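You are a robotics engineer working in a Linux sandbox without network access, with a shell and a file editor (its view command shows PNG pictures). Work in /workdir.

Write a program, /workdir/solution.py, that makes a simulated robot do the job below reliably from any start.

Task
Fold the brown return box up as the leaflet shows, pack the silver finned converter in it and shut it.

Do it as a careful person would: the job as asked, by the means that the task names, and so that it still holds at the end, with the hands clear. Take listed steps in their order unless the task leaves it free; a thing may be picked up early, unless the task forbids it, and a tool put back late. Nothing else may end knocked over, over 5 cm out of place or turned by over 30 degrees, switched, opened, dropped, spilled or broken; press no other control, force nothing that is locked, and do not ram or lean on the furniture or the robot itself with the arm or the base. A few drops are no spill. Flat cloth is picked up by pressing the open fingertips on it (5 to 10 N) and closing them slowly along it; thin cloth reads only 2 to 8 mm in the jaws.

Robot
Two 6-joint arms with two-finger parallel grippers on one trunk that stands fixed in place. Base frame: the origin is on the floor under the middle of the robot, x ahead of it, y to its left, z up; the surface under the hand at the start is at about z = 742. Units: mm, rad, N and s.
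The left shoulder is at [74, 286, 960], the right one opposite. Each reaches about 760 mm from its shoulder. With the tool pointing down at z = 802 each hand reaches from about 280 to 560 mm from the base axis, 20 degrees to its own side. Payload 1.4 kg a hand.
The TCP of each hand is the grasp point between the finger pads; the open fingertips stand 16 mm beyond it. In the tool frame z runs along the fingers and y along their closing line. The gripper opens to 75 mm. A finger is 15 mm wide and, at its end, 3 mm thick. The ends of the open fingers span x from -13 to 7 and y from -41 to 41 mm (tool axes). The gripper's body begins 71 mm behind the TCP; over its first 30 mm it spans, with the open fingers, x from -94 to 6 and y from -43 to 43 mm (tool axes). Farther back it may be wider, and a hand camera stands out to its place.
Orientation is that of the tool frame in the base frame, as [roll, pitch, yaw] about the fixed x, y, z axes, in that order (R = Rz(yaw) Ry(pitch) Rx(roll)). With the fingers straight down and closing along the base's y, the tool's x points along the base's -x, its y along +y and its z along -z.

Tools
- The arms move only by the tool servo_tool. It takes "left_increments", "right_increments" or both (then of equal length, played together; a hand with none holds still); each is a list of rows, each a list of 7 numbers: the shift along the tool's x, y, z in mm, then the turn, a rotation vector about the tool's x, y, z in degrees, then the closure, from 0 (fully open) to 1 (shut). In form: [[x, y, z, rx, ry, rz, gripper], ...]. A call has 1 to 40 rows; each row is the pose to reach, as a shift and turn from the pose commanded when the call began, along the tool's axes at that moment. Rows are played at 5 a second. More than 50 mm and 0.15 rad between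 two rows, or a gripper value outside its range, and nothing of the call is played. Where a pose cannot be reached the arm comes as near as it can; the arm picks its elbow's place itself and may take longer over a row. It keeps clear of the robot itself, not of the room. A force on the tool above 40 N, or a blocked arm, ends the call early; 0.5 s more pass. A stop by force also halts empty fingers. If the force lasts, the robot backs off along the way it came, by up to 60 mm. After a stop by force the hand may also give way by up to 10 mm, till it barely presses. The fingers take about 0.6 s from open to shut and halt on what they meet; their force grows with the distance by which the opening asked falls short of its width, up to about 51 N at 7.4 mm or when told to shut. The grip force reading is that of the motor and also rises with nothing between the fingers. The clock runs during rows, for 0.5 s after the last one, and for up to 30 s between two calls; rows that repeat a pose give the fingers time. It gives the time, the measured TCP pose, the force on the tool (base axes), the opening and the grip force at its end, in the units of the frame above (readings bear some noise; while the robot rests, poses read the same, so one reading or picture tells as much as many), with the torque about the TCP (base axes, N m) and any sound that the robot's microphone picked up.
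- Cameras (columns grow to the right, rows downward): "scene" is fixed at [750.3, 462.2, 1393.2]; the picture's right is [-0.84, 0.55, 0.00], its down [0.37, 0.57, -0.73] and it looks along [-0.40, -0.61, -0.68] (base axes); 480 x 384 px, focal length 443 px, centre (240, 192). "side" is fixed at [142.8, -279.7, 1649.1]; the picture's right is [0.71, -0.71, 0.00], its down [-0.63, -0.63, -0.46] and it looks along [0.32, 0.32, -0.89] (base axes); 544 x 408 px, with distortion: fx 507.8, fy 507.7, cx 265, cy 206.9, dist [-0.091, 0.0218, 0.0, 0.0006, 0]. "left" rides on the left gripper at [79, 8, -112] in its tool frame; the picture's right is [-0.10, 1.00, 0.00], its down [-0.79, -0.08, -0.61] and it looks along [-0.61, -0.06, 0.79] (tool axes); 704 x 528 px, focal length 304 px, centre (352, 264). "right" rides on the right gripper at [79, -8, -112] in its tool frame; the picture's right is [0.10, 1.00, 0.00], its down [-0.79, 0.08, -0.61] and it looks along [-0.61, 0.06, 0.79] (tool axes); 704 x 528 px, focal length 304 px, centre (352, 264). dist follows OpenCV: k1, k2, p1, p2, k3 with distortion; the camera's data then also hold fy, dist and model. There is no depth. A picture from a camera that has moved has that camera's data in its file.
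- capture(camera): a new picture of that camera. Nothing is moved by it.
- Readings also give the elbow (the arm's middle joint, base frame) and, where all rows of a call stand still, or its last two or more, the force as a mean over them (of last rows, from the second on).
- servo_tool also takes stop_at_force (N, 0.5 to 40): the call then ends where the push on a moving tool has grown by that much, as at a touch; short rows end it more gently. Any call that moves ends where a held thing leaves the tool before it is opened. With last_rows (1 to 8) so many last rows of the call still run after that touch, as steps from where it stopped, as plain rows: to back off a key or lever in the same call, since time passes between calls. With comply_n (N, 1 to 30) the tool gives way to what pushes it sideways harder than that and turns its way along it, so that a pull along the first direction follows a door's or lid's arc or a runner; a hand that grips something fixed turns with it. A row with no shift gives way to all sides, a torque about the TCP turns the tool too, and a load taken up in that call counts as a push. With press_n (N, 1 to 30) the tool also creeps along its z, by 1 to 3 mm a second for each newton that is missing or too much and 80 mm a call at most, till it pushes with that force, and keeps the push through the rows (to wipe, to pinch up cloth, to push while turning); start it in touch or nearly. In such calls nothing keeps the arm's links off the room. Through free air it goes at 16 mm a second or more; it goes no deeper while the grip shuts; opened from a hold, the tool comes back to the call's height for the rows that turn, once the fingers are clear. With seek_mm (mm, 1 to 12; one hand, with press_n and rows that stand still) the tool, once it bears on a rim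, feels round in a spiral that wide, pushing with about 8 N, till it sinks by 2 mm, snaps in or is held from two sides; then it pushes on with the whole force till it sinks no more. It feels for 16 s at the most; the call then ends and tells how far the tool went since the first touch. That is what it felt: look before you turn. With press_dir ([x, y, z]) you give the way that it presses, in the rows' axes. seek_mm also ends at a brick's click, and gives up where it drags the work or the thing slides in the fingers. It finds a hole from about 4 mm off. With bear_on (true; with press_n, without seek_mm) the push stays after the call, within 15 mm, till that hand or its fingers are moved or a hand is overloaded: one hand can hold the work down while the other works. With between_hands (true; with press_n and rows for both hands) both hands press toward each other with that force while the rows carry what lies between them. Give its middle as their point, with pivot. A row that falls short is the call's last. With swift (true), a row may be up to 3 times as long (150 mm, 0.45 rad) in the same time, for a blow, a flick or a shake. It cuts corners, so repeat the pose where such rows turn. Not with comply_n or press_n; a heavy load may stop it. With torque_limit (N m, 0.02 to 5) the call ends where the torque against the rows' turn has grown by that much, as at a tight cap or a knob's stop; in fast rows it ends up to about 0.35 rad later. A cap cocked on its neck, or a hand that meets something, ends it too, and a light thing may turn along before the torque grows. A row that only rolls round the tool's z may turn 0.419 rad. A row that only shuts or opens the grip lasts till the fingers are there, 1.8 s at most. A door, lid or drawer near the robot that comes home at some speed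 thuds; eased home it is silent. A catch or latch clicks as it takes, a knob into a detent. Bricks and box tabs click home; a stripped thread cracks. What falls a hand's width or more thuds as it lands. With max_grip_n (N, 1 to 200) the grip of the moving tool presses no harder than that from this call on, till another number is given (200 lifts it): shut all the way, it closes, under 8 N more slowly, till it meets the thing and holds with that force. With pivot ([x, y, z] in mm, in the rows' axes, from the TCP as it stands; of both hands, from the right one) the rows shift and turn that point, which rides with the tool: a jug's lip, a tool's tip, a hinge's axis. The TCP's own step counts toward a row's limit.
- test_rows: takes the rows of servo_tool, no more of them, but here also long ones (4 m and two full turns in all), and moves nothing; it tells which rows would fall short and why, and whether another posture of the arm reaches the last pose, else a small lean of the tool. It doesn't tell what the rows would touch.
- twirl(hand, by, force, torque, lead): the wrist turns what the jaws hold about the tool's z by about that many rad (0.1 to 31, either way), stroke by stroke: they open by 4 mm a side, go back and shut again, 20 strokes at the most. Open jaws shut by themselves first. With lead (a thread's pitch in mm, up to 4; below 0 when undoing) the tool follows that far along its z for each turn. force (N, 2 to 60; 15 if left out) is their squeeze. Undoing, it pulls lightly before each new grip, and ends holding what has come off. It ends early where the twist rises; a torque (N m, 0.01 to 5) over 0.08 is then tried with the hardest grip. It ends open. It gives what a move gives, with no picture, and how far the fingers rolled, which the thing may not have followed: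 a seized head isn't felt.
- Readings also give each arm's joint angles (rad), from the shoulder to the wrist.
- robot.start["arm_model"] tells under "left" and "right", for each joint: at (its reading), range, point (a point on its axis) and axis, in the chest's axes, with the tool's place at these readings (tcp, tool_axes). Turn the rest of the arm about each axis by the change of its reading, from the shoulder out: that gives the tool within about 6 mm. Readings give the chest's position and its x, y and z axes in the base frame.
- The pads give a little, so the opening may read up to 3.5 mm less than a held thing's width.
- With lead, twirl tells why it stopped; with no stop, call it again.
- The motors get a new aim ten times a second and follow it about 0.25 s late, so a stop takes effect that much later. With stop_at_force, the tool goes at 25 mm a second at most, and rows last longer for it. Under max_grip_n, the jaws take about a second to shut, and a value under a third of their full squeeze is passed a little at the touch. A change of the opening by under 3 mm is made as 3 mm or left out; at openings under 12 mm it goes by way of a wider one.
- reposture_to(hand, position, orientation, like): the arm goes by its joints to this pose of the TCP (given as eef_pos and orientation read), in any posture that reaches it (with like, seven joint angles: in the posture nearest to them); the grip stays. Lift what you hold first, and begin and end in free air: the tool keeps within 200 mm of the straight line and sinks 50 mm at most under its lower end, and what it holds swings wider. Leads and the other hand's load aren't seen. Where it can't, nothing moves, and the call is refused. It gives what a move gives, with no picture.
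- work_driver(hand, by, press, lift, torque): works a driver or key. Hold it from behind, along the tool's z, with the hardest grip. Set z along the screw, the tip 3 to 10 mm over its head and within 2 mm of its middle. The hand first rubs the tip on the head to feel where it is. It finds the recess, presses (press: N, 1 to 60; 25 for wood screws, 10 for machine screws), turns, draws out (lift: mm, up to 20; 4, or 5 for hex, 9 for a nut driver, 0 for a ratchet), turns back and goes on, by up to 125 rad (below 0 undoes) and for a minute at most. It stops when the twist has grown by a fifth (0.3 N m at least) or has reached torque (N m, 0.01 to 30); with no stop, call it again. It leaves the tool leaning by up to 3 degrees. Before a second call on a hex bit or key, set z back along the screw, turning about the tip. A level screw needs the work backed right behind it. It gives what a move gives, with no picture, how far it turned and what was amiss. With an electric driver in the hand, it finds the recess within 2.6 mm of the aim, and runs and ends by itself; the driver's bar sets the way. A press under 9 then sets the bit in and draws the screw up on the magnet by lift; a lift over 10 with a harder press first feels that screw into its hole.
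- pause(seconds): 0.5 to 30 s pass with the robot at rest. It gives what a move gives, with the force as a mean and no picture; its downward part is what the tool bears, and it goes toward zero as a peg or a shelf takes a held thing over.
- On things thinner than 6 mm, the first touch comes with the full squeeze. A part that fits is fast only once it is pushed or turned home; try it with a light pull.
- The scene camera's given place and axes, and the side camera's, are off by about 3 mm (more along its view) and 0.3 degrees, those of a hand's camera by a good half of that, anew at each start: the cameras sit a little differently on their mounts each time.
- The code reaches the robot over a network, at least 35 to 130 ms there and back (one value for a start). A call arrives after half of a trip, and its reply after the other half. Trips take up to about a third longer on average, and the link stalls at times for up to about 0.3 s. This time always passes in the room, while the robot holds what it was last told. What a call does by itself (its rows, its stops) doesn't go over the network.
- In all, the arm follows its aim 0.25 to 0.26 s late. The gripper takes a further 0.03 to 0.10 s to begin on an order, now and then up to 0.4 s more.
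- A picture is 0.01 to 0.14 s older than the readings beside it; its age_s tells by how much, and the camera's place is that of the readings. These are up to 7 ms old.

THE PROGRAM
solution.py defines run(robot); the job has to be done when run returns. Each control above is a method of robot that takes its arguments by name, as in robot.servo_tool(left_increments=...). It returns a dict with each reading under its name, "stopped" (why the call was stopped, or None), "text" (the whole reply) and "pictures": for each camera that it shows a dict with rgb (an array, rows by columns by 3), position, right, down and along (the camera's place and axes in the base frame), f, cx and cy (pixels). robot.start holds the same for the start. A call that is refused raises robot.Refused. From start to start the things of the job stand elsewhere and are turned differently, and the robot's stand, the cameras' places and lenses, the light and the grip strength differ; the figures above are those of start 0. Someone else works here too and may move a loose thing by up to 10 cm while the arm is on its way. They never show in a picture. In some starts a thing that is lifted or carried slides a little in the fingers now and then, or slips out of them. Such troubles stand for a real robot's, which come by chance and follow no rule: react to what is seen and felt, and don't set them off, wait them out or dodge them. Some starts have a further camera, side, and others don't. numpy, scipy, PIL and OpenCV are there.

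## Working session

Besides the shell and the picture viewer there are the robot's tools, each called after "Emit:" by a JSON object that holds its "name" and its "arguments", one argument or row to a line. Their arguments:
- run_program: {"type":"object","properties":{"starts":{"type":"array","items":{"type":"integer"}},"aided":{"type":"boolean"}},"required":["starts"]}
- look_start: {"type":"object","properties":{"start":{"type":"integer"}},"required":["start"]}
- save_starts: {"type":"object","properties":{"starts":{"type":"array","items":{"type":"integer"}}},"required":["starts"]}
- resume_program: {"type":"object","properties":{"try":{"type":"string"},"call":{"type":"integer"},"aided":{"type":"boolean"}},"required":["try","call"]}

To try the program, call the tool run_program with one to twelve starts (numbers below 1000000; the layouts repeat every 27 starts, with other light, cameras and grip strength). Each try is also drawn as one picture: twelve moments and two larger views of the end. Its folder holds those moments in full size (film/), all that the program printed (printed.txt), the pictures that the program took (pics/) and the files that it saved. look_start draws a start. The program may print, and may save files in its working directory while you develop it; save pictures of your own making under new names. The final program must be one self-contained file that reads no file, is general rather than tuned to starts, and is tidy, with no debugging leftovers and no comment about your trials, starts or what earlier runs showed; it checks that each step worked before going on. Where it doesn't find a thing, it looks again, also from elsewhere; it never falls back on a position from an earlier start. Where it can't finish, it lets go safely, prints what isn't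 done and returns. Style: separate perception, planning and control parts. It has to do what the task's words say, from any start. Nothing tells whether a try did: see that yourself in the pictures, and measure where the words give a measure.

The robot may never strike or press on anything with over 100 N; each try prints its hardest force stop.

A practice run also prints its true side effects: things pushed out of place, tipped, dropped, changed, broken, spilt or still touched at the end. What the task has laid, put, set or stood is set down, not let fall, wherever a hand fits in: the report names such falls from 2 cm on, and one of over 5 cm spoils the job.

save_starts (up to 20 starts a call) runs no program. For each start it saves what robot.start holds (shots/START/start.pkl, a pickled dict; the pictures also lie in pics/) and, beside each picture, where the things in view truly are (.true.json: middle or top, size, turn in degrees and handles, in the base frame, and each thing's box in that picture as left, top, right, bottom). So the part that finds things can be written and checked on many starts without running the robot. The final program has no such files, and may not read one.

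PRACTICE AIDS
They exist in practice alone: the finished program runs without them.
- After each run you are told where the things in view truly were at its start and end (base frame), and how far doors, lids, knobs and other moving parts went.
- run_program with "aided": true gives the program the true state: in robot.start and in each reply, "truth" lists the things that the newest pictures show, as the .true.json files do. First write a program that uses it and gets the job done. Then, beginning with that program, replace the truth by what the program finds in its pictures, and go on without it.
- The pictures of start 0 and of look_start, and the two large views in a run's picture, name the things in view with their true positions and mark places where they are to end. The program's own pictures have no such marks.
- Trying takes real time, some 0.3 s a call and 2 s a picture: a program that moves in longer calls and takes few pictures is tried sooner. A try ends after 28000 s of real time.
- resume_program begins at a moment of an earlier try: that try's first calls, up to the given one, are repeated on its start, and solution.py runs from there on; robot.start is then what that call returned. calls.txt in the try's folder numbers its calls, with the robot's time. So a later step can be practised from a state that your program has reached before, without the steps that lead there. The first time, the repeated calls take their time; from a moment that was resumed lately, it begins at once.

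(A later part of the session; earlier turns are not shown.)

View /workdir/v/chk274.png

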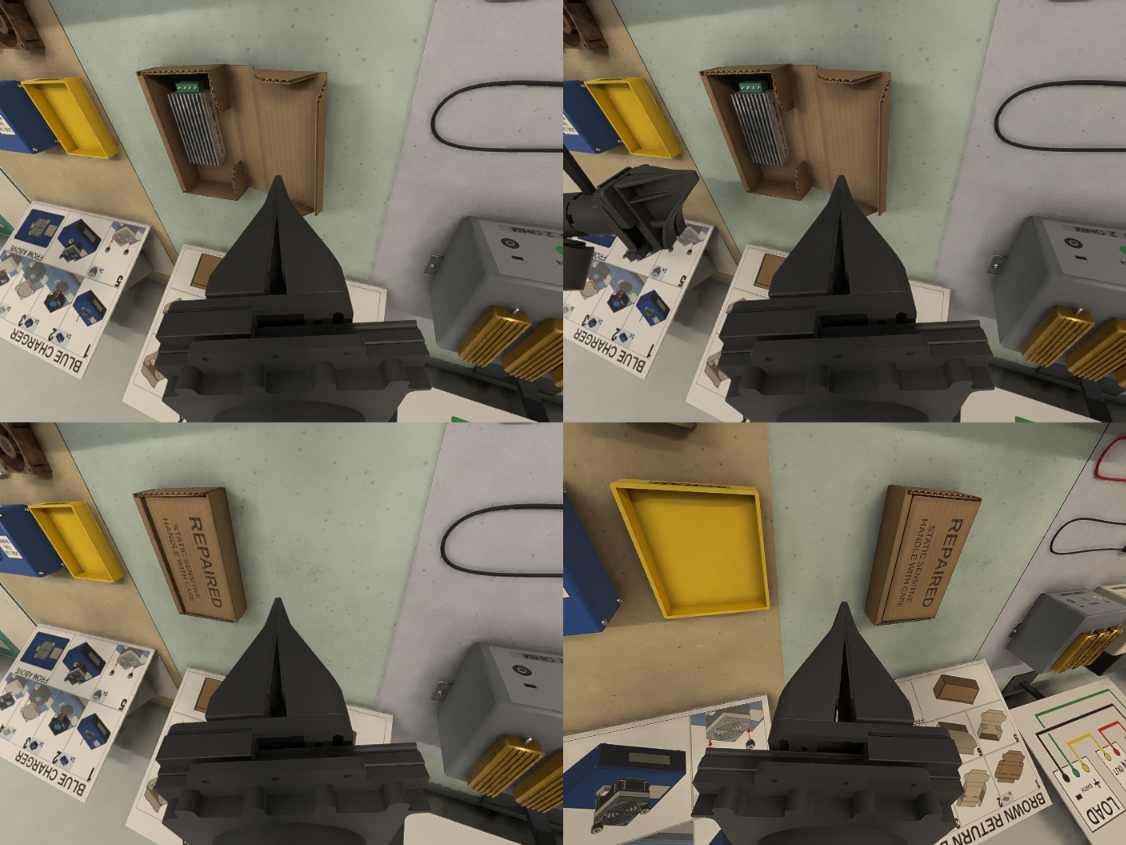

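Emit:
{"name": "run_program", "arguments": {
  "starts": [279,281,283,285,286,287,289,291]
}}

```text
start 279: the program ran to its end; ended at 1174 s after 530 calls; force stops 0; side effects: none; picture: runs/084_start279/film.png
truly, at the start (base frame, mm): brown return box middle [384.0, 87.0, 741.0], turned -92.0 degrees; silver finned converter middle [593.0, -94.0, 752.0], turned -14.0 degrees; brown return box inside top [386.0, 87.0, 743.0], turned -92.0 degrees; grey finger guard middle [330.0, -435.0, 746.0], turned -92.0 degrees; new fan middle [445.0, -559.0, 754.0], turned -86.0 degrees; blue charger middle [455.0, -385.0, 795.0], turned -90.0 degrees; white dust filter middle [330.0, -335.0, 747.0], turned -87.0 degrees; brown return box left front ear middle [318.0, 190.0, 741.0], turned to -0.0 degrees (shut 90.0, open 0.0); brown return box wall top middle [293.0, 90.0, 741.0], turned to -0.0 degrees (shut 90.0, open 0.0); brown return box inner wall middle [271.0, 91.0, 741.0], turned to 0.0 degrees (shut 90.0, open 0.0); brown return box front wall middle [316.0, 90.0, 741.0], turned to -0.0 degrees (shut 90.0, open 0.0); brown return box left side middle [387.0, 188.0, 741.0], turned to 0.0 degrees (shut 90.0, open 0.0); brown return box right front ear middle [311.0, -11.0, 741.0], turned to -0.0 degrees (shut 90.0, open 0.0); brown return box left back ear middle [455.0, 185.0, 741.0], turned to 0.0 degrees (shut 90.0, open 0.0); brown return box back wall middle [452.0, 85.0, 741.0], turned to 0.0 degrees (shut 90.0, open 0.0); brown return box right side middle [381.0, -13.0, 741.0], turned to 0.0 degrees (shut 90.0, open 0.0)
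truly, at the end (base frame, mm): brown return box middle [369.0, 52.0, 741.0], turned -11.0 degrees; silver finned converter middle [365.0, 52.0, 755.0], turned -7.0 degrees; brown return box inside top [369.0, 54.0, 743.0], turned -11.0 degrees; brown return box wall top middle [360.0, 7.0, 779.0], turned to 93.7 degrees (shut 90.0, open 0.0); brown return box front wall middle [360.0, 3.0, 761.0], turned to 89.2 degrees (shut 90.0, open 0.0); brown return box lid flap middle [362.0, 15.0, 767.0], turned to 87.0 degrees (shut 90.0, open 0.0); burnt fan middle [329.0, -229.0, 754.0], turned -96.0 degrees; brown return box left back ear middle [319.0, 108.0, 760.0], turned to 89.2 degrees (shut 90.0, open 0.0); brown return box inner wall middle [361.0, 10.0, 760.0], turned to 85.2 degrees (shut 90.0, open 0.0); brown return box left front ear middle [303.0, 18.0, 760.0], turned to 89.5 degrees (shut 90.0, open 0.0); brown return box right front ear middle [418.0, -4.0, 760.0], turned to 89.5 degrees (shut 90.0, open 0.0); brown return box back wall middle [378.0, 101.0, 761.0], turned to 86.5 degrees (shut 90.0, open 0.0); brown return box lid middle [370.0, 59.0, 781.0], turned to 91.8 degrees (shut 90.0, open 0.0); brown return box left lid wing middle [295.0, 71.0, 767.0], turned to 94.0 degrees (shut 90.0, open 0.0); brown return box left side middle [289.0, 67.0, 761.0], turned to 89.9 degrees (shut 90.0, open 0.0); tray middle [460.0, -210.0, 754.0], turned -90.0 degrees
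truly, parts that move: brown return box left front ear turns from 90 (shut) to 0 (open) degrees: -0 at the start, -1.4 to 158.7 on the way, 89.5 at the end; brown return box wall top turns from 90 (shut) to 0 (open) degrees: -0 at the start, -0 to 98.3 on the way, 93.7 at the end; brown return box inner wall turns from 90 (shut) to 0 (open) degrees: 0 at the start, 0 to 109.8 on the way, 85.2 at the end; brown return box front wall turns from 90 (shut) to 0 (open) degrees: -0 at the start, -0 to 93.1 on the way, 89.2 at the end; brown return box left side turns from 90 (shut) to 0 (open) degrees: 0 at the start, 0 to 135 on the way, 89.9 at the end; brown return box right front ear turns from 90 (shut) to 0 (open) degrees: -0 at the start, -1.5 to 159.5 on the way, 89.5 at the end; brown return box left back ear turns from 90 (shut) to 0 (open) degrees: 0 at the start, -106 to 172.1 on the way, 89.2 at the end; brown return box back wall turns from 90 (shut) to 0 (open) degrees: 0 at the start, -12.4 to 90.9 on the way, 86.5 at the end
The box is folded, packed and shut.

start 281: the program ran to its end; ended at 1190 s after 536 calls; force stops 0; side effects: none; picture: runs/084_start281/film.png
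truly, at the start (base frame, mm): brown return box middle [426.0, 80.0, 741.0], turned -92.0 degrees; silver finned converter middle [500.0, -125.0, 752.0], turned 75.0 degrees; brown return box inside top [428.0, 80.0, 743.0], turned -92.0 degrees; grey finger guard middle [279.0, -485.0, 746.0], turned -92.0 degrees; white dust filter middle [279.0, -385.0, 747.0], turned -87.0 degrees; blue charger middle [404.0, -435.0, 795.0], turned -90.0 degrees; brown return box inner wall middle [313.0, 84.0, 741.0], turned to 0.0 degrees (shut 90.0, open 0.0); brown return box left front ear middle [360.0, 183.0, 741.0], turned to -0.0 degrees (shut 90.0, open 0.0); brown return box wall top middle [335.0, 84.0, 741.0], turned to -0.0 degrees (shut 90.0, open 0.0); brown return box front wall middle [358.0, 83.0, 741.0], turned to -0.0 degrees (shut 90.0, open 0.0); burnt fan middle [279.0, -280.0, 754.0], turned -96.0 degrees; new fan middle [395.0, -610.0, 754.0], turned -86.0 degrees; brown return box left side middle [429.0, 181.0, 741.0], turned to 0.0 degrees (shut 90.0, open 0.0); brown return box right front ear middle [353.0, -18.0, 741.0], turned to -0.0 degrees (shut 90.0, open 0.0); tray middle [410.0, -260.0, 754.0], turned -90.0 degrees; brown return box left back ear middle [497.0, 178.0, 741.0], turned to 0.0 degrees (shut 90.0, open 0.0)
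truly, at the end (base frame, mm): brown return box middle [381.0, 48.0, 741.0], turned -3.0 degrees; silver finned converter middle [380.0, 45.0, 755.0], turned -3.0 degrees; brown return box inside top [381.0, 50.0, 743.0], turned -3.0 degrees; brown return box wall top middle [379.0, 2.0, 779.0], turned to 94.3 degrees (shut 90.0, open 0.0); brown return box front wall middle [379.0, -1.0, 761.0], turned to 89.2 degrees (shut 90.0, open 0.0); brown return box lid flap middle [379.0, 10.0, 767.0], turned to 87.0 degrees (shut 90.0, open 0.0); brown return box left front ear middle [321.0, 5.0, 760.0], turned to 89.5 degrees (shut 90.0, open 0.0); brown return box inner wall middle [379.0, 6.0, 760.0], turned to 84.6 degrees (shut 90.0, open 0.0); brown return box left back ear middle [324.0, 97.0, 760.0], turned to 89.2 degrees (shut 90.0, open 0.0); brown return box back wall middle [384.0, 98.0, 761.0], turned to 86.5 degrees (shut 90.0, open 0.0); brown return box right front ear middle [437.0, -1.0, 760.0], turned to 89.5 degrees (shut 90.0, open 0.0); brown return box lid middle [382.0, 55.0, 781.0], turned to 91.8 degrees (shut 90.0, open 0.0); brown return box right back ear middle [444.0, 91.0, 760.0], turned to 89.2 degrees (shut 90.0, open 0.0); brown return box left lid wing middle [306.0, 57.0, 768.0], turned to 94.6 degrees (shut 90.0, open 0.0); tray middle [410.0, -260.0, 754.0], turned -90.0 degrees; black test lead middle [386.0, 374.0, 744.0]
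truly, parts that move: brown return box inner wall turns from 90 (shut) to 0 (open) degrees: 0 at the start, 0 to 111.5 on the way, 84.6 at the end; brown return box left front ear turns from 90 (shut) to 0 (open) degrees: -0 at the start, -1.3 to 158.9 on the way, 89.5 at the end; brown return box wall top turns from 90 (shut) to 0 (open) degrees: -0 at the start, -0 to 98.6 on the way, 94.3 at the end; brown return box front wall turns from 90 (shut) to 0 (open) degrees: -0 at the start, -0 to 93.5 on the way, 89.2 at the end; brown return box left side turns from 90 (shut) to 0 (open) degrees: 0 at the start, 0 to 134.8 on the way, 89.9 at the end; brown return box right front ear turns from 90 (shut) to 0 (open) degrees: -0 at the start, -1.4 to 159.3 on the way, 89.5 at the end; brown return box left back ear turns from 90 (shut) to 0 (open) degrees: 0 at the start, -106 to 172.1 on the way, 89.2 at the end; brown return box back wall turns from 90 (shut) to 0 (open) degrees: 0 at the start, -12.5 to 90.9 on the way, 86.5 at the end
The box is folded, packed and shut.

start 283: the program ran to its end; ended at 1190 s after 550 calls; force stops 0; side effects: none; picture: runs/084_start283/film.png
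truly, at the start (base frame, mm): brown return box middle [301.0, 135.0, 741.0], turned -104.0 degrees; silver finned converter middle [371.0, -82.0, 752.0], turned 122.0 degrees; brown return box inside top [303.0, 135.0, 743.0], turned -104.0 degrees; blue charger middle [354.0, -385.0, 795.0], turned -90.0 degrees; new fan middle [345.0, -560.0, 754.0], turned -86.0 degrees; grey finger guard middle [229.0, -435.0, 746.0], turned -92.0 degrees; brown return box left front ear middle [258.0, 249.0, 741.0], turned to -0.0 degrees (shut 90.0, open 0.0); brown return box left side middle [325.0, 233.0, 741.0], turned to 0.0 degrees (shut 90.0, open 0.0); white dust filter middle [229.0, -335.0, 747.0], turned -87.0 degrees; brown return box left back ear middle [391.0, 217.0, 741.0], turned to 0.0 degrees (shut 90.0, open 0.0); brown return box front wall middle [235.0, 151.0, 741.0], turned to -0.0 degrees (shut 90.0, open 0.0); brown return box wall top middle [213.0, 156.0, 741.0], turned to -0.0 degrees (shut 90.0, open 0.0); brown return box inner wall middle [192.0, 162.0, 741.0], turned to 0.0 degrees (shut 90.0, open 0.0); brown return box back wall middle [368.0, 119.0, 741.0], turned to 0.0 degrees (shut 90.0, open 0.0); black test lead middle [345.0, 423.0, 744.0]; brown return box left lid wing middle [452.0, 191.0, 741.0], turned to 0.0 degrees (shut 90.0, open 0.0)
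truly, at the end (base frame, mm): brown return box middle [358.0, 52.0, 741.0], turned -3.0 degrees; silver finned converter middle [344.0, 51.0, 755.0], turned 177.0 degrees; brown return box inside top [358.0, 54.0, 743.0], turned -3.0 degrees; brown return box wall top middle [356.0, 6.0, 779.0], turned to 94.1 degrees (shut 90.0, open 0.0); brown return box front wall middle [356.0, 3.0, 761.0], turned to 89.2 degrees (shut 90.0, open 0.0); tray middle [360.0, -210.0, 754.0], turned -90.0 degrees; brown return box left front ear middle [298.0, 9.0, 760.0], turned to 89.5 degrees (shut 90.0, open 0.0); brown return box left back ear middle [301.0, 101.0, 760.0], turned to 89.4 degrees (shut 90.0, open 0.0); brown return box lid flap middle [356.0, 14.0, 764.0], turned to 85.4 degrees (shut 90.0, open 0.0); brown return box inner wall middle [356.0, 10.0, 760.0], turned to 84.8 degrees (shut 90.0, open 0.0); brown return box back wall middle [361.0, 102.0, 761.0], turned to 86.7 degrees (shut 90.0, open 0.0); brown return box right front ear middle [414.0, 3.0, 760.0], turned to 89.5 degrees (shut 90.0, open 0.0); brown return box lid middle [359.0, 59.0, 779.0], turned to 93.8 degrees (shut 90.0, open 0.0); burnt fan middle [229.0, -230.0, 754.0], turned -96.0 degrees; brown return box right back ear middle [420.0, 95.0, 760.0], turned to 89.4 degrees (shut 90.0, open 0.0); brown return box left lid wing middle [282.0, 61.0, 766.0], turned to 94.1 degrees (shut 90.0, open 0.0)
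truly, parts that move: brown return box left front ear turns from 90 (shut) to 0 (open) degrees: -0 at the start, -1.1 to 158.6 on the way, 89.5 at the end; brown return box left side turns from 90 (shut) to 0 (open) degrees: 0 at the start, 0 to 134.8 on the way, 90 at the end; brown return box left back ear turns from 90 (shut) to 0 (open) degrees: 0 at the start, -105.4 to 172.1 on the way, 89.4 at the end; brown return box front wall turns from 90 (shut) to 0 (open) degrees: -0 at the start, -0 to 93 on the way, 89.2 at the end; brown return box wall top turns from 90 (shut) to 0 (open) degrees: -0 at the start, -0 to 98.7 on the way, 94.1 at the end; brown return box inner wall turns from 90 (shut) to 0 (open) degrees: 0 at the start, 0 to 110.8 on the way, 84.8 at the end; brown return box back wall turns from 90 (shut) to 0 (open) degrees: 0 at the start, -12.8 to 90.9 on the way, 86.7 at the end; brown return box left lid wing turns from 90 (shut) to 0 (open) degrees: 0 at the start, 0 to 172 on the way, 94.1 at the end
Trying to fold up the right side: stopped in row 9 (right hand): the arm was blocked (hand on something outside); the commanded pose is now the measured one.
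The box is folded, packed and shut.

start 285: the program ran to its end; ended at 1122 s after 515 calls; force stops 0; side effects: none; picture: runs/084_start285/film.png
truly, at the start (base frame, mm): brown return box middle [405.0, 109.0, 741.0], turned -97.0 degrees; silver finned converter middle [401.0, -100.0, 752.0], turned 20.0 degrees; brown return box inside top [407.0, 109.0, 743.0], turned -97.0 degrees; brown return box left front ear middle [348.0, 217.0, 741.0], turned to -0.0 degrees (shut 90.0, open 0.0); brown return box left side middle [417.0, 209.0, 741.0], turned to 0.0 degrees (shut 90.0, open 0.0); brown return box wall top middle [315.0, 120.0, 741.0], turned to -0.0 degrees (shut 90.0, open 0.0); brown return box front wall middle [337.0, 117.0, 741.0], turned to -0.0 degrees (shut 90.0, open 0.0); brown return box inner wall middle [293.0, 122.0, 741.0], turned to 0.0 degrees (shut 90.0, open 0.0); grey finger guard middle [330.0, -435.0, 746.0], turned -92.0 degrees; white dust filter middle [330.0, -335.0, 747.0], turned -87.0 degrees; brown return box left back ear middle [484.0, 200.0, 741.0], turned to 0.0 degrees (shut 90.0, open 0.0); blue charger middle [455.0, -385.0, 795.0], turned -90.0 degrees; brown return box back wall middle [473.0, 101.0, 741.0], turned to 0.0 degrees (shut 90.0, open 0.0); brown return box right front ear middle [324.0, 17.0, 741.0], turned to -0.0 degrees (shut 90.0, open 0.0); new fan middle [445.0, -559.0, 754.0], turned -86.0 degrees; brown return box right side middle [393.0, 9.0, 741.0], turned to 0.0 degrees (shut 90.0, open 0.0)
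truly, at the end (base frame, mm): brown return box middle [377.0, 39.0, 741.0], turned -6.0 degrees; silver finned converter middle [370.0, 35.0, 755.0], turned -6.0 degrees; brown return box inside top [377.0, 41.0, 743.0], turned -6.0 degrees; brown return box wall top middle [372.0, -6.0, 779.0], turned to 94.0 degrees (shut 90.0, open 0.0); brown return box front wall middle [372.0, -10.0, 761.0], turned to 89.2 degrees (shut 90.0, open 0.0); burnt fan middle [329.0, -229.0, 754.0], turned -96.0 degrees; brown return box lid flap middle [373.0, 2.0, 764.0], turned to 85.3 degrees (shut 90.0, open 0.0); brown return box inner wall middle [373.0, -3.0, 760.0], turned to 84.9 degrees (shut 90.0, open 0.0); brown return box left front ear middle [315.0, -1.0, 760.0], turned to 89.5 degrees (shut 90.0, open 0.0); brown return box left back ear middle [322.0, 91.0, 760.0], turned to 89.3 degrees (shut 90.0, open 0.0); brown return box back wall middle [382.0, 89.0, 761.0], turned to 86.7 degrees (shut 90.0, open 0.0); brown return box right front ear middle [430.0, -12.0, 760.0], turned to 89.5 degrees (shut 90.0, open 0.0); brown return box lid middle [377.0, 47.0, 779.0], turned to 93.9 degrees (shut 90.0, open 0.0); tray middle [460.0, -210.0, 754.0], turned -90.0 degrees; brown return box left lid wing middle [301.0, 52.0, 766.0], turned to 93.6 degrees (shut 90.0, open 0.0); brown return box right back ear middle [441.0, 79.0, 760.0], turned to 89.2 degrees (shut 90.0, open 0.0)
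truly, parts that move: brown return box left front ear turns from 90 (shut) to 0 (open) degrees: -0 at the start, -1.7 to 158.6 on the way, 89.5 at the end; brown return box left side turns from 90 (shut) to 0 (open) degrees: 0 at the start, 0 to 135.1 on the way, 90.2 at the end; brown return box wall top turns from 90 (shut) to 0 (open) degrees: -0 at the start, -0 to 98.5 on the way, 94 at the end; brown return box front wall turns from 90 (shut) to 0 (open) degrees: -0 at the start, -0 to 93.1 on the way, 89.2 at the end; brown return box inner wall turns from 90 (shut) to 0 (open) degrees: 0 at the start, 0 to 109.5 on the way, 84.9 at the end; brown return box left back ear turns from 90 (shut) to 0 (open) degrees: 0 at the start, -111.2 to 172.1 on the way, 89.3 at the end; brown return box back wall turns from 90 (shut) to 0 (open) degrees: 0 at the start, -11.3 to 90.9 on the way, 86.7 at the end; brown return box right front ear turns from 90 (shut) to 0 (open) degrees: -0 at the start, -2.1 to 159.3 on the way, 89.5 at the end
The box is folded, packed and shut.

start 286: the program ran to its end; ended at 1158 s after 531 calls; force stops 0; side effects: none; picture: runs/084_start286/film.png
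truly, at the start (base frame, mm): brown return box middle [394.0, 75.0, 741.0], turned -65.0 degrees; silver finned converter middle [452.0, -90.0, 752.0], turned -139.0 degrees; brown return box inside top [395.0, 76.0, 743.0], turned -65.0 degrees; brown return box left front ear middle [289.0, 137.0, 741.0], turned to -0.0 degrees (shut 90.0, open 0.0); brown return box left side middle [351.0, 166.0, 741.0], turned to 0.0 degrees (shut 90.0, open 0.0); grey finger guard middle [280.0, -435.0, 746.0], turned -92.0 degrees; brown return box front wall middle [332.0, 46.0, 741.0], turned to -0.0 degrees (shut 90.0, open 0.0); brown return box wall top middle [311.0, 37.0, 741.0], turned to -0.0 degrees (shut 90.0, open 0.0); brown return box inner wall middle [291.0, 27.0, 741.0], turned to 0.0 degrees (shut 90.0, open 0.0); brown return box left back ear middle [413.0, 194.0, 741.0], turned to 0.0 degrees (shut 90.0, open 0.0); blue charger middle [405.0, -385.0, 795.0], turned -90.0 degrees; white dust filter middle [280.0, -335.0, 747.0], turned -87.0 degrees; brown return box back wall middle [456.0, 104.0, 741.0], turned to 0.0 degrees (shut 90.0, open 0.0); new fan middle [395.0, -559.0, 754.0], turned -86.0 degrees; brown return box left lid wing middle [477.0, 213.0, 741.0], turned to 0.0 degrees (shut 90.0, open 0.0); brown return box right front ear middle [373.0, -45.0, 741.0], turned to -0.0 degrees (shut 90.0, open 0.0)
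truly, at the end (base frame, mm): brown return box middle [381.0, 53.0, 741.0], turned -13.0 degrees; silver finned converter middle [368.0, 55.0, 755.0], turned 167.0 degrees; brown return box inside top [382.0, 55.0, 743.0], turned -13.0 degrees; brown return box wall top middle [371.0, 8.0, 779.0], turned to 94.1 degrees (shut 90.0, open 0.0); brown return box front wall middle [370.0, 5.0, 761.0], turned to 89.2 degrees (shut 90.0, open 0.0); brown return box left back ear middle [334.0, 111.0, 760.0], turned to 89.2 degrees (shut 90.0, open 0.0); brown return box lid flap middle [373.0, 16.0, 767.0], turned to 86.7 degrees (shut 90.0, open 0.0); brown return box inner wall middle [372.0, 12.0, 760.0], turned to 84.8 degrees (shut 90.0, open 0.0); brown return box right front ear middle [427.0, -5.0, 760.0], turned to 89.5 degrees (shut 90.0, open 0.0); tray middle [410.0, -210.0, 754.0], turned -90.0 degrees; brown return box back wall middle [393.0, 102.0, 761.0], turned to 86.5 degrees (shut 90.0, open 0.0); brown return box left front ear middle [314.0, 22.0, 760.0], turned to 89.5 degrees (shut 90.0, open 0.0); burnt fan middle [279.0, -229.0, 754.0], turned -96.0 degrees; brown return box left lid wing middle [308.0, 75.0, 767.0], turned to 93.6 degrees (shut 90.0, open 0.0); brown return box lid middle [383.0, 60.0, 780.0], turned to 92.2 degrees (shut 90.0, open 0.0); brown return box left side middle [302.0, 72.0, 761.0], turned to 89.8 degrees (shut 90.0, open 0.0)
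truly, parts that move: brown return box left front ear turns from 90 (shut) to 0 (open) degrees: -0 at the start, -1.7 to 159.1 on the way, 89.5 at the end; brown return box left side turns from 90 (shut) to 0 (open) degrees: 0 at the start, 0 to 135.2 on the way, 89.8 at the end; brown return box front wall turns from 90 (shut) to 0 (open) degrees: -0 at the start, -0 to 93.2 on the way, 89.2 at the end; brown return box wall top turns from 90 (shut) to 0 (open) degrees: -0 at the start, -0 to 98.3 on the way, 94.1 at the end; brown return box inner wall turns from 90 (shut) to 0 (open) degrees: 0 at the start, 0 to 109.4 on the way, 84.8 at the end; brown return box left back ear turns from 90 (shut) to 0 (open) degrees: 0 at the start, -100.6 to 172.1 on the way, 89.2 at the end; brown return box back wall turns from 90 (shut) to 0 (open) degrees: 0 at the start, -11.5 to 90.9 on the way, 86.5 at the end; brown return box left lid wing turns from 90 (shut) to 0 (open) degrees: 0 at the start, 0 to 172 on the way, 93.6 at the end
The box is folded, packed and shut.

start 287: the program ran to its end; ended at 1230 s after 566 calls; force stops 1, the hardest at 40 N; side effects: none; picture: runs/084_start287/film.png
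truly, at the start (base frame, mm): brown return box middle [380.0, 137.0, 741.0], turned -61.0 degrees; silver finned converter middle [357.0, -46.0, 752.0], turned 24.0 degrees; brown return box inside top [382.0, 138.0, 743.0], turned -61.0 degrees; brown return box left side middle [331.0, 225.0, 741.0], turned to 0.0 degrees (shut 90.0, open 0.0); tray middle [360.0, -160.0, 754.0], turned -90.0 degrees; brown return box left front ear middle [271.0, 191.0, 741.0], turned to -0.0 degrees (shut 90.0, open 0.0); brown return box left back ear middle [390.0, 258.0, 741.0], turned to 0.0 degrees (shut 90.0, open 0.0); brown return box right front ear middle [369.0, 16.0, 741.0], turned to -0.0 degrees (shut 90.0, open 0.0); burnt fan middle [229.0, -180.0, 754.0], turned -96.0 degrees; brown return box front wall middle [321.0, 104.0, 741.0], turned to -0.0 degrees (shut 90.0, open 0.0); brown return box back wall middle [440.0, 171.0, 741.0], turned to 0.0 degrees (shut 90.0, open 0.0); brown return box wall top middle [301.0, 93.0, 741.0], turned to -0.0 degrees (shut 90.0, open 0.0); brown return box left lid wing middle [452.0, 282.0, 741.0], turned to 0.0 degrees (shut 90.0, open 0.0); brown return box inner wall middle [282.0, 82.0, 741.0], turned to 0.0 degrees (shut 90.0, open 0.0); brown return box right side middle [430.0, 50.0, 741.0], turned to 0.0 degrees (shut 90.0, open 0.0); brown return box lid middle [495.0, 202.0, 741.0], turned to 0.0 degrees (shut 90.0, open 0.0)
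truly, at the end (base frame, mm): brown return box middle [360.0, 86.0, 741.0], turned -3.0 degrees; silver finned converter middle [358.0, 82.0, 755.0], turned -3.0 degrees; brown return box inside top [360.0, 87.0, 743.0], turned -3.0 degrees; brown return box wall top middle [358.0, 40.0, 779.0], turned to 93.6 degrees (shut 90.0, open 0.0); tray middle [360.0, -160.0, 754.0], turned -90.0 degrees; brown return box front wall middle [358.0, 36.0, 761.0], turned to 89.2 degrees (shut 90.0, open 0.0); brown return box left front ear middle [300.0, 43.0, 760.0], turned to 89.5 degrees (shut 90.0, open 0.0); brown return box inner wall middle [358.0, 43.0, 760.0], turned to 85.3 degrees (shut 90.0, open 0.0); brown return box lid flap middle [358.0, 48.0, 763.0], turned to 84.8 degrees (shut 90.0, open 0.0); brown return box left back ear middle [303.0, 134.0, 760.0], turned to 89.3 degrees (shut 90.0, open 0.0); brown return box back wall middle [363.0, 136.0, 761.0], turned to 86.8 degrees (shut 90.0, open 0.0); brown return box right front ear middle [416.0, 37.0, 761.0], turned to 89.5 degrees (shut 90.0, open 0.0); burnt fan middle [229.0, -180.0, 754.0], turned -96.0 degrees; brown return box lid middle [360.0, 93.0, 778.0], turned to 94.4 degrees (shut 90.0, open 0.0); brown return box right back ear middle [422.0, 128.0, 760.0], turned to 89.2 degrees (shut 90.0, open 0.0); brown return box left lid wing middle [284.0, 94.0, 765.0], turned to 93.9 degrees (shut 90.0, open 0.0)
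truly, parts that move: brown return box left side turns from 90 (shut) to 0 (open) degrees: 0 at the start, 0 to 134.9 on the way, 90.3 at the end; brown return box left front ear turns from 90 (shut) to 0 (open) degrees: -0 at the start, -1.4 to 158.8 on the way, 89.5 at the end; brown return box left back ear turns from 90 (shut) to 0 (open) degrees: 0 at the start, -105.4 to 172.1 on the way, 89.3 at the end; brown return box right front ear turns from 90 (shut) to 0 (open) degrees: -0 at the start, -1.2 to 159.3 on the way, 89.5 at the end; brown return box front wall turns from 90 (shut) to 0 (open) degrees: -0 at the start, -0 to 92.8 on the way, 89.2 at the end; brown return box back wall turns from 90 (shut) to 0 (open) degrees: 0 at the start, -10.1 to 90.9 on the way, 86.8 at the end; brown return box wall top turns from 90 (shut) to 0 (open) degrees: -0 at the start, -0 to 98.6 on the way, 93.6 at the end; brown return box left lid wing turns from 90 (shut) to 0 (open) degrees: 0 at the start, 0 to 172 on the way, 93.9 at the end
Trying to lay the blank straight: stopped in row 17 (left hand): the force on the tool passed its limit at 40 N (the readings are from after the stop); the commanded pose is now the measured one.
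The box is folded, packed and shut.

start 289: the program ran to its end; ended at 1180 s after 547 calls; force stops 0; side effects: none; picture: runs/084_start289/film.png
truly, at the start (base frame, mm): brown return box middle [327.0, 123.0, 741.0], turned -84.0 degrees; silver finned converter middle [343.0, -81.0, 752.0], turned -8.0 degrees; brown return box inside top [328.0, 123.0, 743.0], turned -84.0 degrees; brown return box right front ear middle [267.0, 16.0, 741.0], turned to -0.0 degrees (shut 90.0, open 0.0); brown return box right side middle [336.0, 22.0, 741.0], turned to 0.0 degrees (shut 90.0, open 0.0); brown return box left side middle [317.0, 223.0, 741.0], turned to 0.0 degrees (shut 90.0, open 0.0); brown return box left back ear middle [384.0, 229.0, 741.0], turned to 0.0 degrees (shut 90.0, open 0.0); brown return box left front ear middle [248.0, 216.0, 741.0], turned to -0.0 degrees (shut 90.0, open 0.0); brown return box back wall middle [395.0, 129.0, 741.0], turned to 0.0 degrees (shut 90.0, open 0.0); brown return box right back ear middle [404.0, 29.0, 741.0], turned to 0.0 degrees (shut 90.0, open 0.0); burnt fan middle [229.0, -230.0, 754.0], turned -96.0 degrees; brown return box left lid wing middle [451.0, 225.0, 741.0], turned to 0.0 degrees (shut 90.0, open 0.0); brown return box front wall middle [259.0, 116.0, 741.0], turned to -0.0 degrees (shut 90.0, open 0.0); tray middle [360.0, -210.0, 754.0], turned -90.0 degrees; brown return box wall top middle [236.0, 114.0, 741.0], turned to -0.0 degrees (shut 90.0, open 0.0); brown return box inner wall middle [215.0, 112.0, 741.0], turned to 0.0 degrees (shut 90.0, open 0.0)
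truly, at the end (base frame, mm): brown return box middle [353.0, 55.0, 741.0], turned -4.0 degrees; silver finned converter middle [353.0, 52.0, 755.0], turned -4.0 degrees; brown return box inside top [353.0, 57.0, 743.0], turned -4.0 degrees; brown return box wall top middle [350.0, 9.0, 779.0], turned to 94.9 degrees (shut 90.0, open 0.0); brown return box front wall middle [350.0, 6.0, 761.0], turned to 89.2 degrees (shut 90.0, open 0.0); tray middle [360.0, -210.0, 754.0], turned -90.0 degrees; brown return box left back ear middle [297.0, 105.0, 760.0], turned to 89.2 degrees (shut 90.0, open 0.0); brown return box lid flap middle [351.0, 17.0, 765.0], turned to 86.0 degrees (shut 90.0, open 0.0); brown return box left front ear middle [292.0, 13.0, 760.0], turned to 89.5 degrees (shut 90.0, open 0.0); brown return box inner wall middle [350.0, 13.0, 760.0], turned to 84.1 degrees (shut 90.0, open 0.0); brown return box back wall middle [357.0, 105.0, 761.0], turned to 86.6 degrees (shut 90.0, open 0.0); brown return box right front ear middle [408.0, 5.0, 760.0], turned to 89.5 degrees (shut 90.0, open 0.0); brown return box lid middle [354.0, 62.0, 780.0], turned to 93.0 degrees (shut 90.0, open 0.0); burnt fan middle [229.0, -230.0, 754.0], turned -96.0 degrees; brown return box left lid wing middle [278.0, 65.0, 766.0], turned to 94.8 degrees (shut 90.0, open 0.0); brown return box right back ear middle [416.0, 97.0, 760.0], turned to 89.2 degrees (shut 90.0, open 0.0)
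truly, parts that move: brown return box right front ear turns from 90 (shut) to 0 (open) degrees: -0 at the start, -2 to 159.5 on the way, 89.5 at the end; brown return box right side turns from 90 (shut) to 0 (open) degrees: 0 at the start, 0 to 135.3 on the way, 89.7 at the end; brown return box left side turns from 90 (shut) to 0 (open) degrees: 0 at the start, 0 to 135.2 on the way, 90.2 at the end; brown return box left back ear turns from 90 (shut) to 0 (open) degrees: 0 at the start, -100.2 to 172.1 on the way, 89.2 at the end; brown return box left front ear turns from 90 (shut) to 0 (open) degrees: -0 at the start, -1.7 to 159.6 on the way, 89.5 at the end; brown return box back wall turns from 90 (shut) to 0 (open) degrees: 0 at the start, -7.5 to 90.9 on the way, 86.6 at the end; brown return box right back ear turns from 90 (shut) to 0 (open) degrees: 0 at the start, -129 to 172.1 on the way, 89.2 at the end; brown return box left lid wing turns from 90 (shut) to 0 (open) degrees: 0 at the start, 0 to 172 on the way, 94.8 at the end
Trying to fold the left wing: the fingers missed the card.
The box is folded, packed and shut.

start 291: the program ran to its end; ended at 1180 s after 539 calls; force stops 0; side effects: none; picture: runs/084_start291/film.png
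truly, at the start (base frame, mm): brown return box middle [267.0, 137.0, 741.0], turned -93.0 degrees; silver finned converter middle [333.0, -30.0, 752.0], turned 165.0 degrees; brown return box inside top [269.0, 137.0, 743.0], turned -93.0 degrees; brown return box left back ear middle [340.0, 233.0, 741.0], turned to 0.0 degrees (shut 90.0, open 0.0); brown return box left side middle [273.0, 237.0, 741.0], turned to 0.0 degrees (shut 90.0, open 0.0); brown return box right side middle [261.0, 36.0, 741.0], turned to 0.0 degrees (shut 90.0, open 0.0); brown return box right back ear middle [328.0, 33.0, 741.0], turned to 0.0 degrees (shut 90.0, open 0.0); brown return box left lid wing middle [406.0, 219.0, 741.0], turned to 0.0 degrees (shut 90.0, open 0.0); brown return box right front ear middle [192.0, 41.0, 741.0], turned to 0.0 degrees (shut 90.0, open 0.0); burnt fan middle [229.0, -179.0, 754.0], turned -96.0 degrees; brown return box left front ear middle [204.0, 241.0, 741.0], turned to 0.0 degrees (shut 90.0, open 0.0); tray middle [360.0, -160.0, 754.0], turned -90.0 degrees; brown return box back wall middle [335.0, 133.0, 741.0], turned to 0.0 degrees (shut 90.0, open 0.0); brown return box right lid wing middle [395.0, 39.0, 741.0], turned to 0.0 degrees (shut 90.0, open 0.0); brown return box lid middle [398.0, 129.0, 741.0], turned to 0.0 degrees (shut 90.0, open 0.0); brown return box front wall middle [199.0, 141.0, 741.0], turned to -0.0 degrees (shut 90.0, open 0.0)
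truly, at the end (base frame, mm): brown return box middle [363.0, 93.0, 741.0], turned -2.0 degrees; silver finned converter middle [347.0, 91.0, 755.0], turned 178.0 degrees; brown return box inside top [363.0, 94.0, 743.0], turned -2.0 degrees; brown return box wall top middle [361.0, 47.0, 779.0], turned to 93.0 degrees (shut 90.0, open 0.0); tray middle [360.0, -160.0, 754.0], turned -90.0 degrees; brown return box front wall middle [361.0, 43.0, 761.0], turned to 89.2 degrees (shut 90.0, open 0.0); brown return box left front ear middle [303.0, 48.0, 761.0], turned to 89.5 degrees (shut 90.0, open 0.0); brown return box inner wall middle [361.0, 50.0, 760.0], turned to 85.9 degrees (shut 90.0, open 0.0); brown return box lid flap middle [362.0, 55.0, 764.0], turned to 85.3 degrees (shut 90.0, open 0.0); brown return box left back ear middle [304.0, 140.0, 760.0], turned to 89.2 degrees (shut 90.0, open 0.0); brown return box back wall middle [364.0, 143.0, 761.0], turned to 86.7 degrees (shut 90.0, open 0.0); brown return box right front ear middle [419.0, 45.0, 761.0], turned to 89.5 degrees (shut 90.0, open 0.0); burnt fan middle [229.0, -179.0, 754.0], turned -96.0 degrees; brown return box lid middle [363.0, 100.0, 779.0], turned to 93.9 degrees (shut 90.0, open 0.0); brown return box right back ear middle [424.0, 137.0, 760.0], turned to 89.2 degrees (shut 90.0, open 0.0); brown return box left lid wing middle [286.0, 100.0, 766.0], turned to 92.4 degrees (shut 90.0, open 0.0)
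truly, parts that move: brown return box left back ear turns from 90 (shut) to 0 (open) degrees: 0 at the start, -110.4 to 172.1 on the way, 89.2 at the end; brown return box left side turns from 90 (shut) to 0 (open) degrees: 0 at the start, 0 to 135.2 on the way, 89.4 at the end; brown return box right side turns from 90 (shut) to 0 (open) degrees: 0 at the start, 0 to 135.3 on the way, 89.4 at the end; brown return box right back ear turns from 90 (shut) to 0 (open) degrees: 0 at the start, -128.9 to 172.1 on the way, 89.2 at the end; brown return box left lid wing turns from 90 (shut) to 0 (open) degrees: 0 at the start, 0 to 172 on the way, 92.4 at the end; brown return box right front ear turns from 90 (shut) to 0 (open) degrees: 0 at the start, -2 to 159.1 on the way, 89.5 at the end; brown return box left front ear turns from 90 (shut) to 0 (open) degrees: 0 at the start, -1.7 to 158.8 on the way, 89.5 at the end; brown return box back wall turns from 90 (shut) to 0 (open) degrees: 0 at the start, -11.4 to 91 on the way, 86.7 at the end
The box is folded, packed and shut.
```

```bash
cd /workdir/runs/084_start287; grep -n -i -E "stop|limit" calls.txt | head; head -3 calls.txt; ls film
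```

```text
1 2.0 s servo_tool
2 3.8 s servo_tool
3 4.0 s capture
00_0s.png
01_40s.png
02_79s.png
03_121s.png
04_198s.png
05_281s.png
06_438s.png
07_612s.png
08_798s.png
09_934s.png
10_1096s.png
11_1230s.png
```

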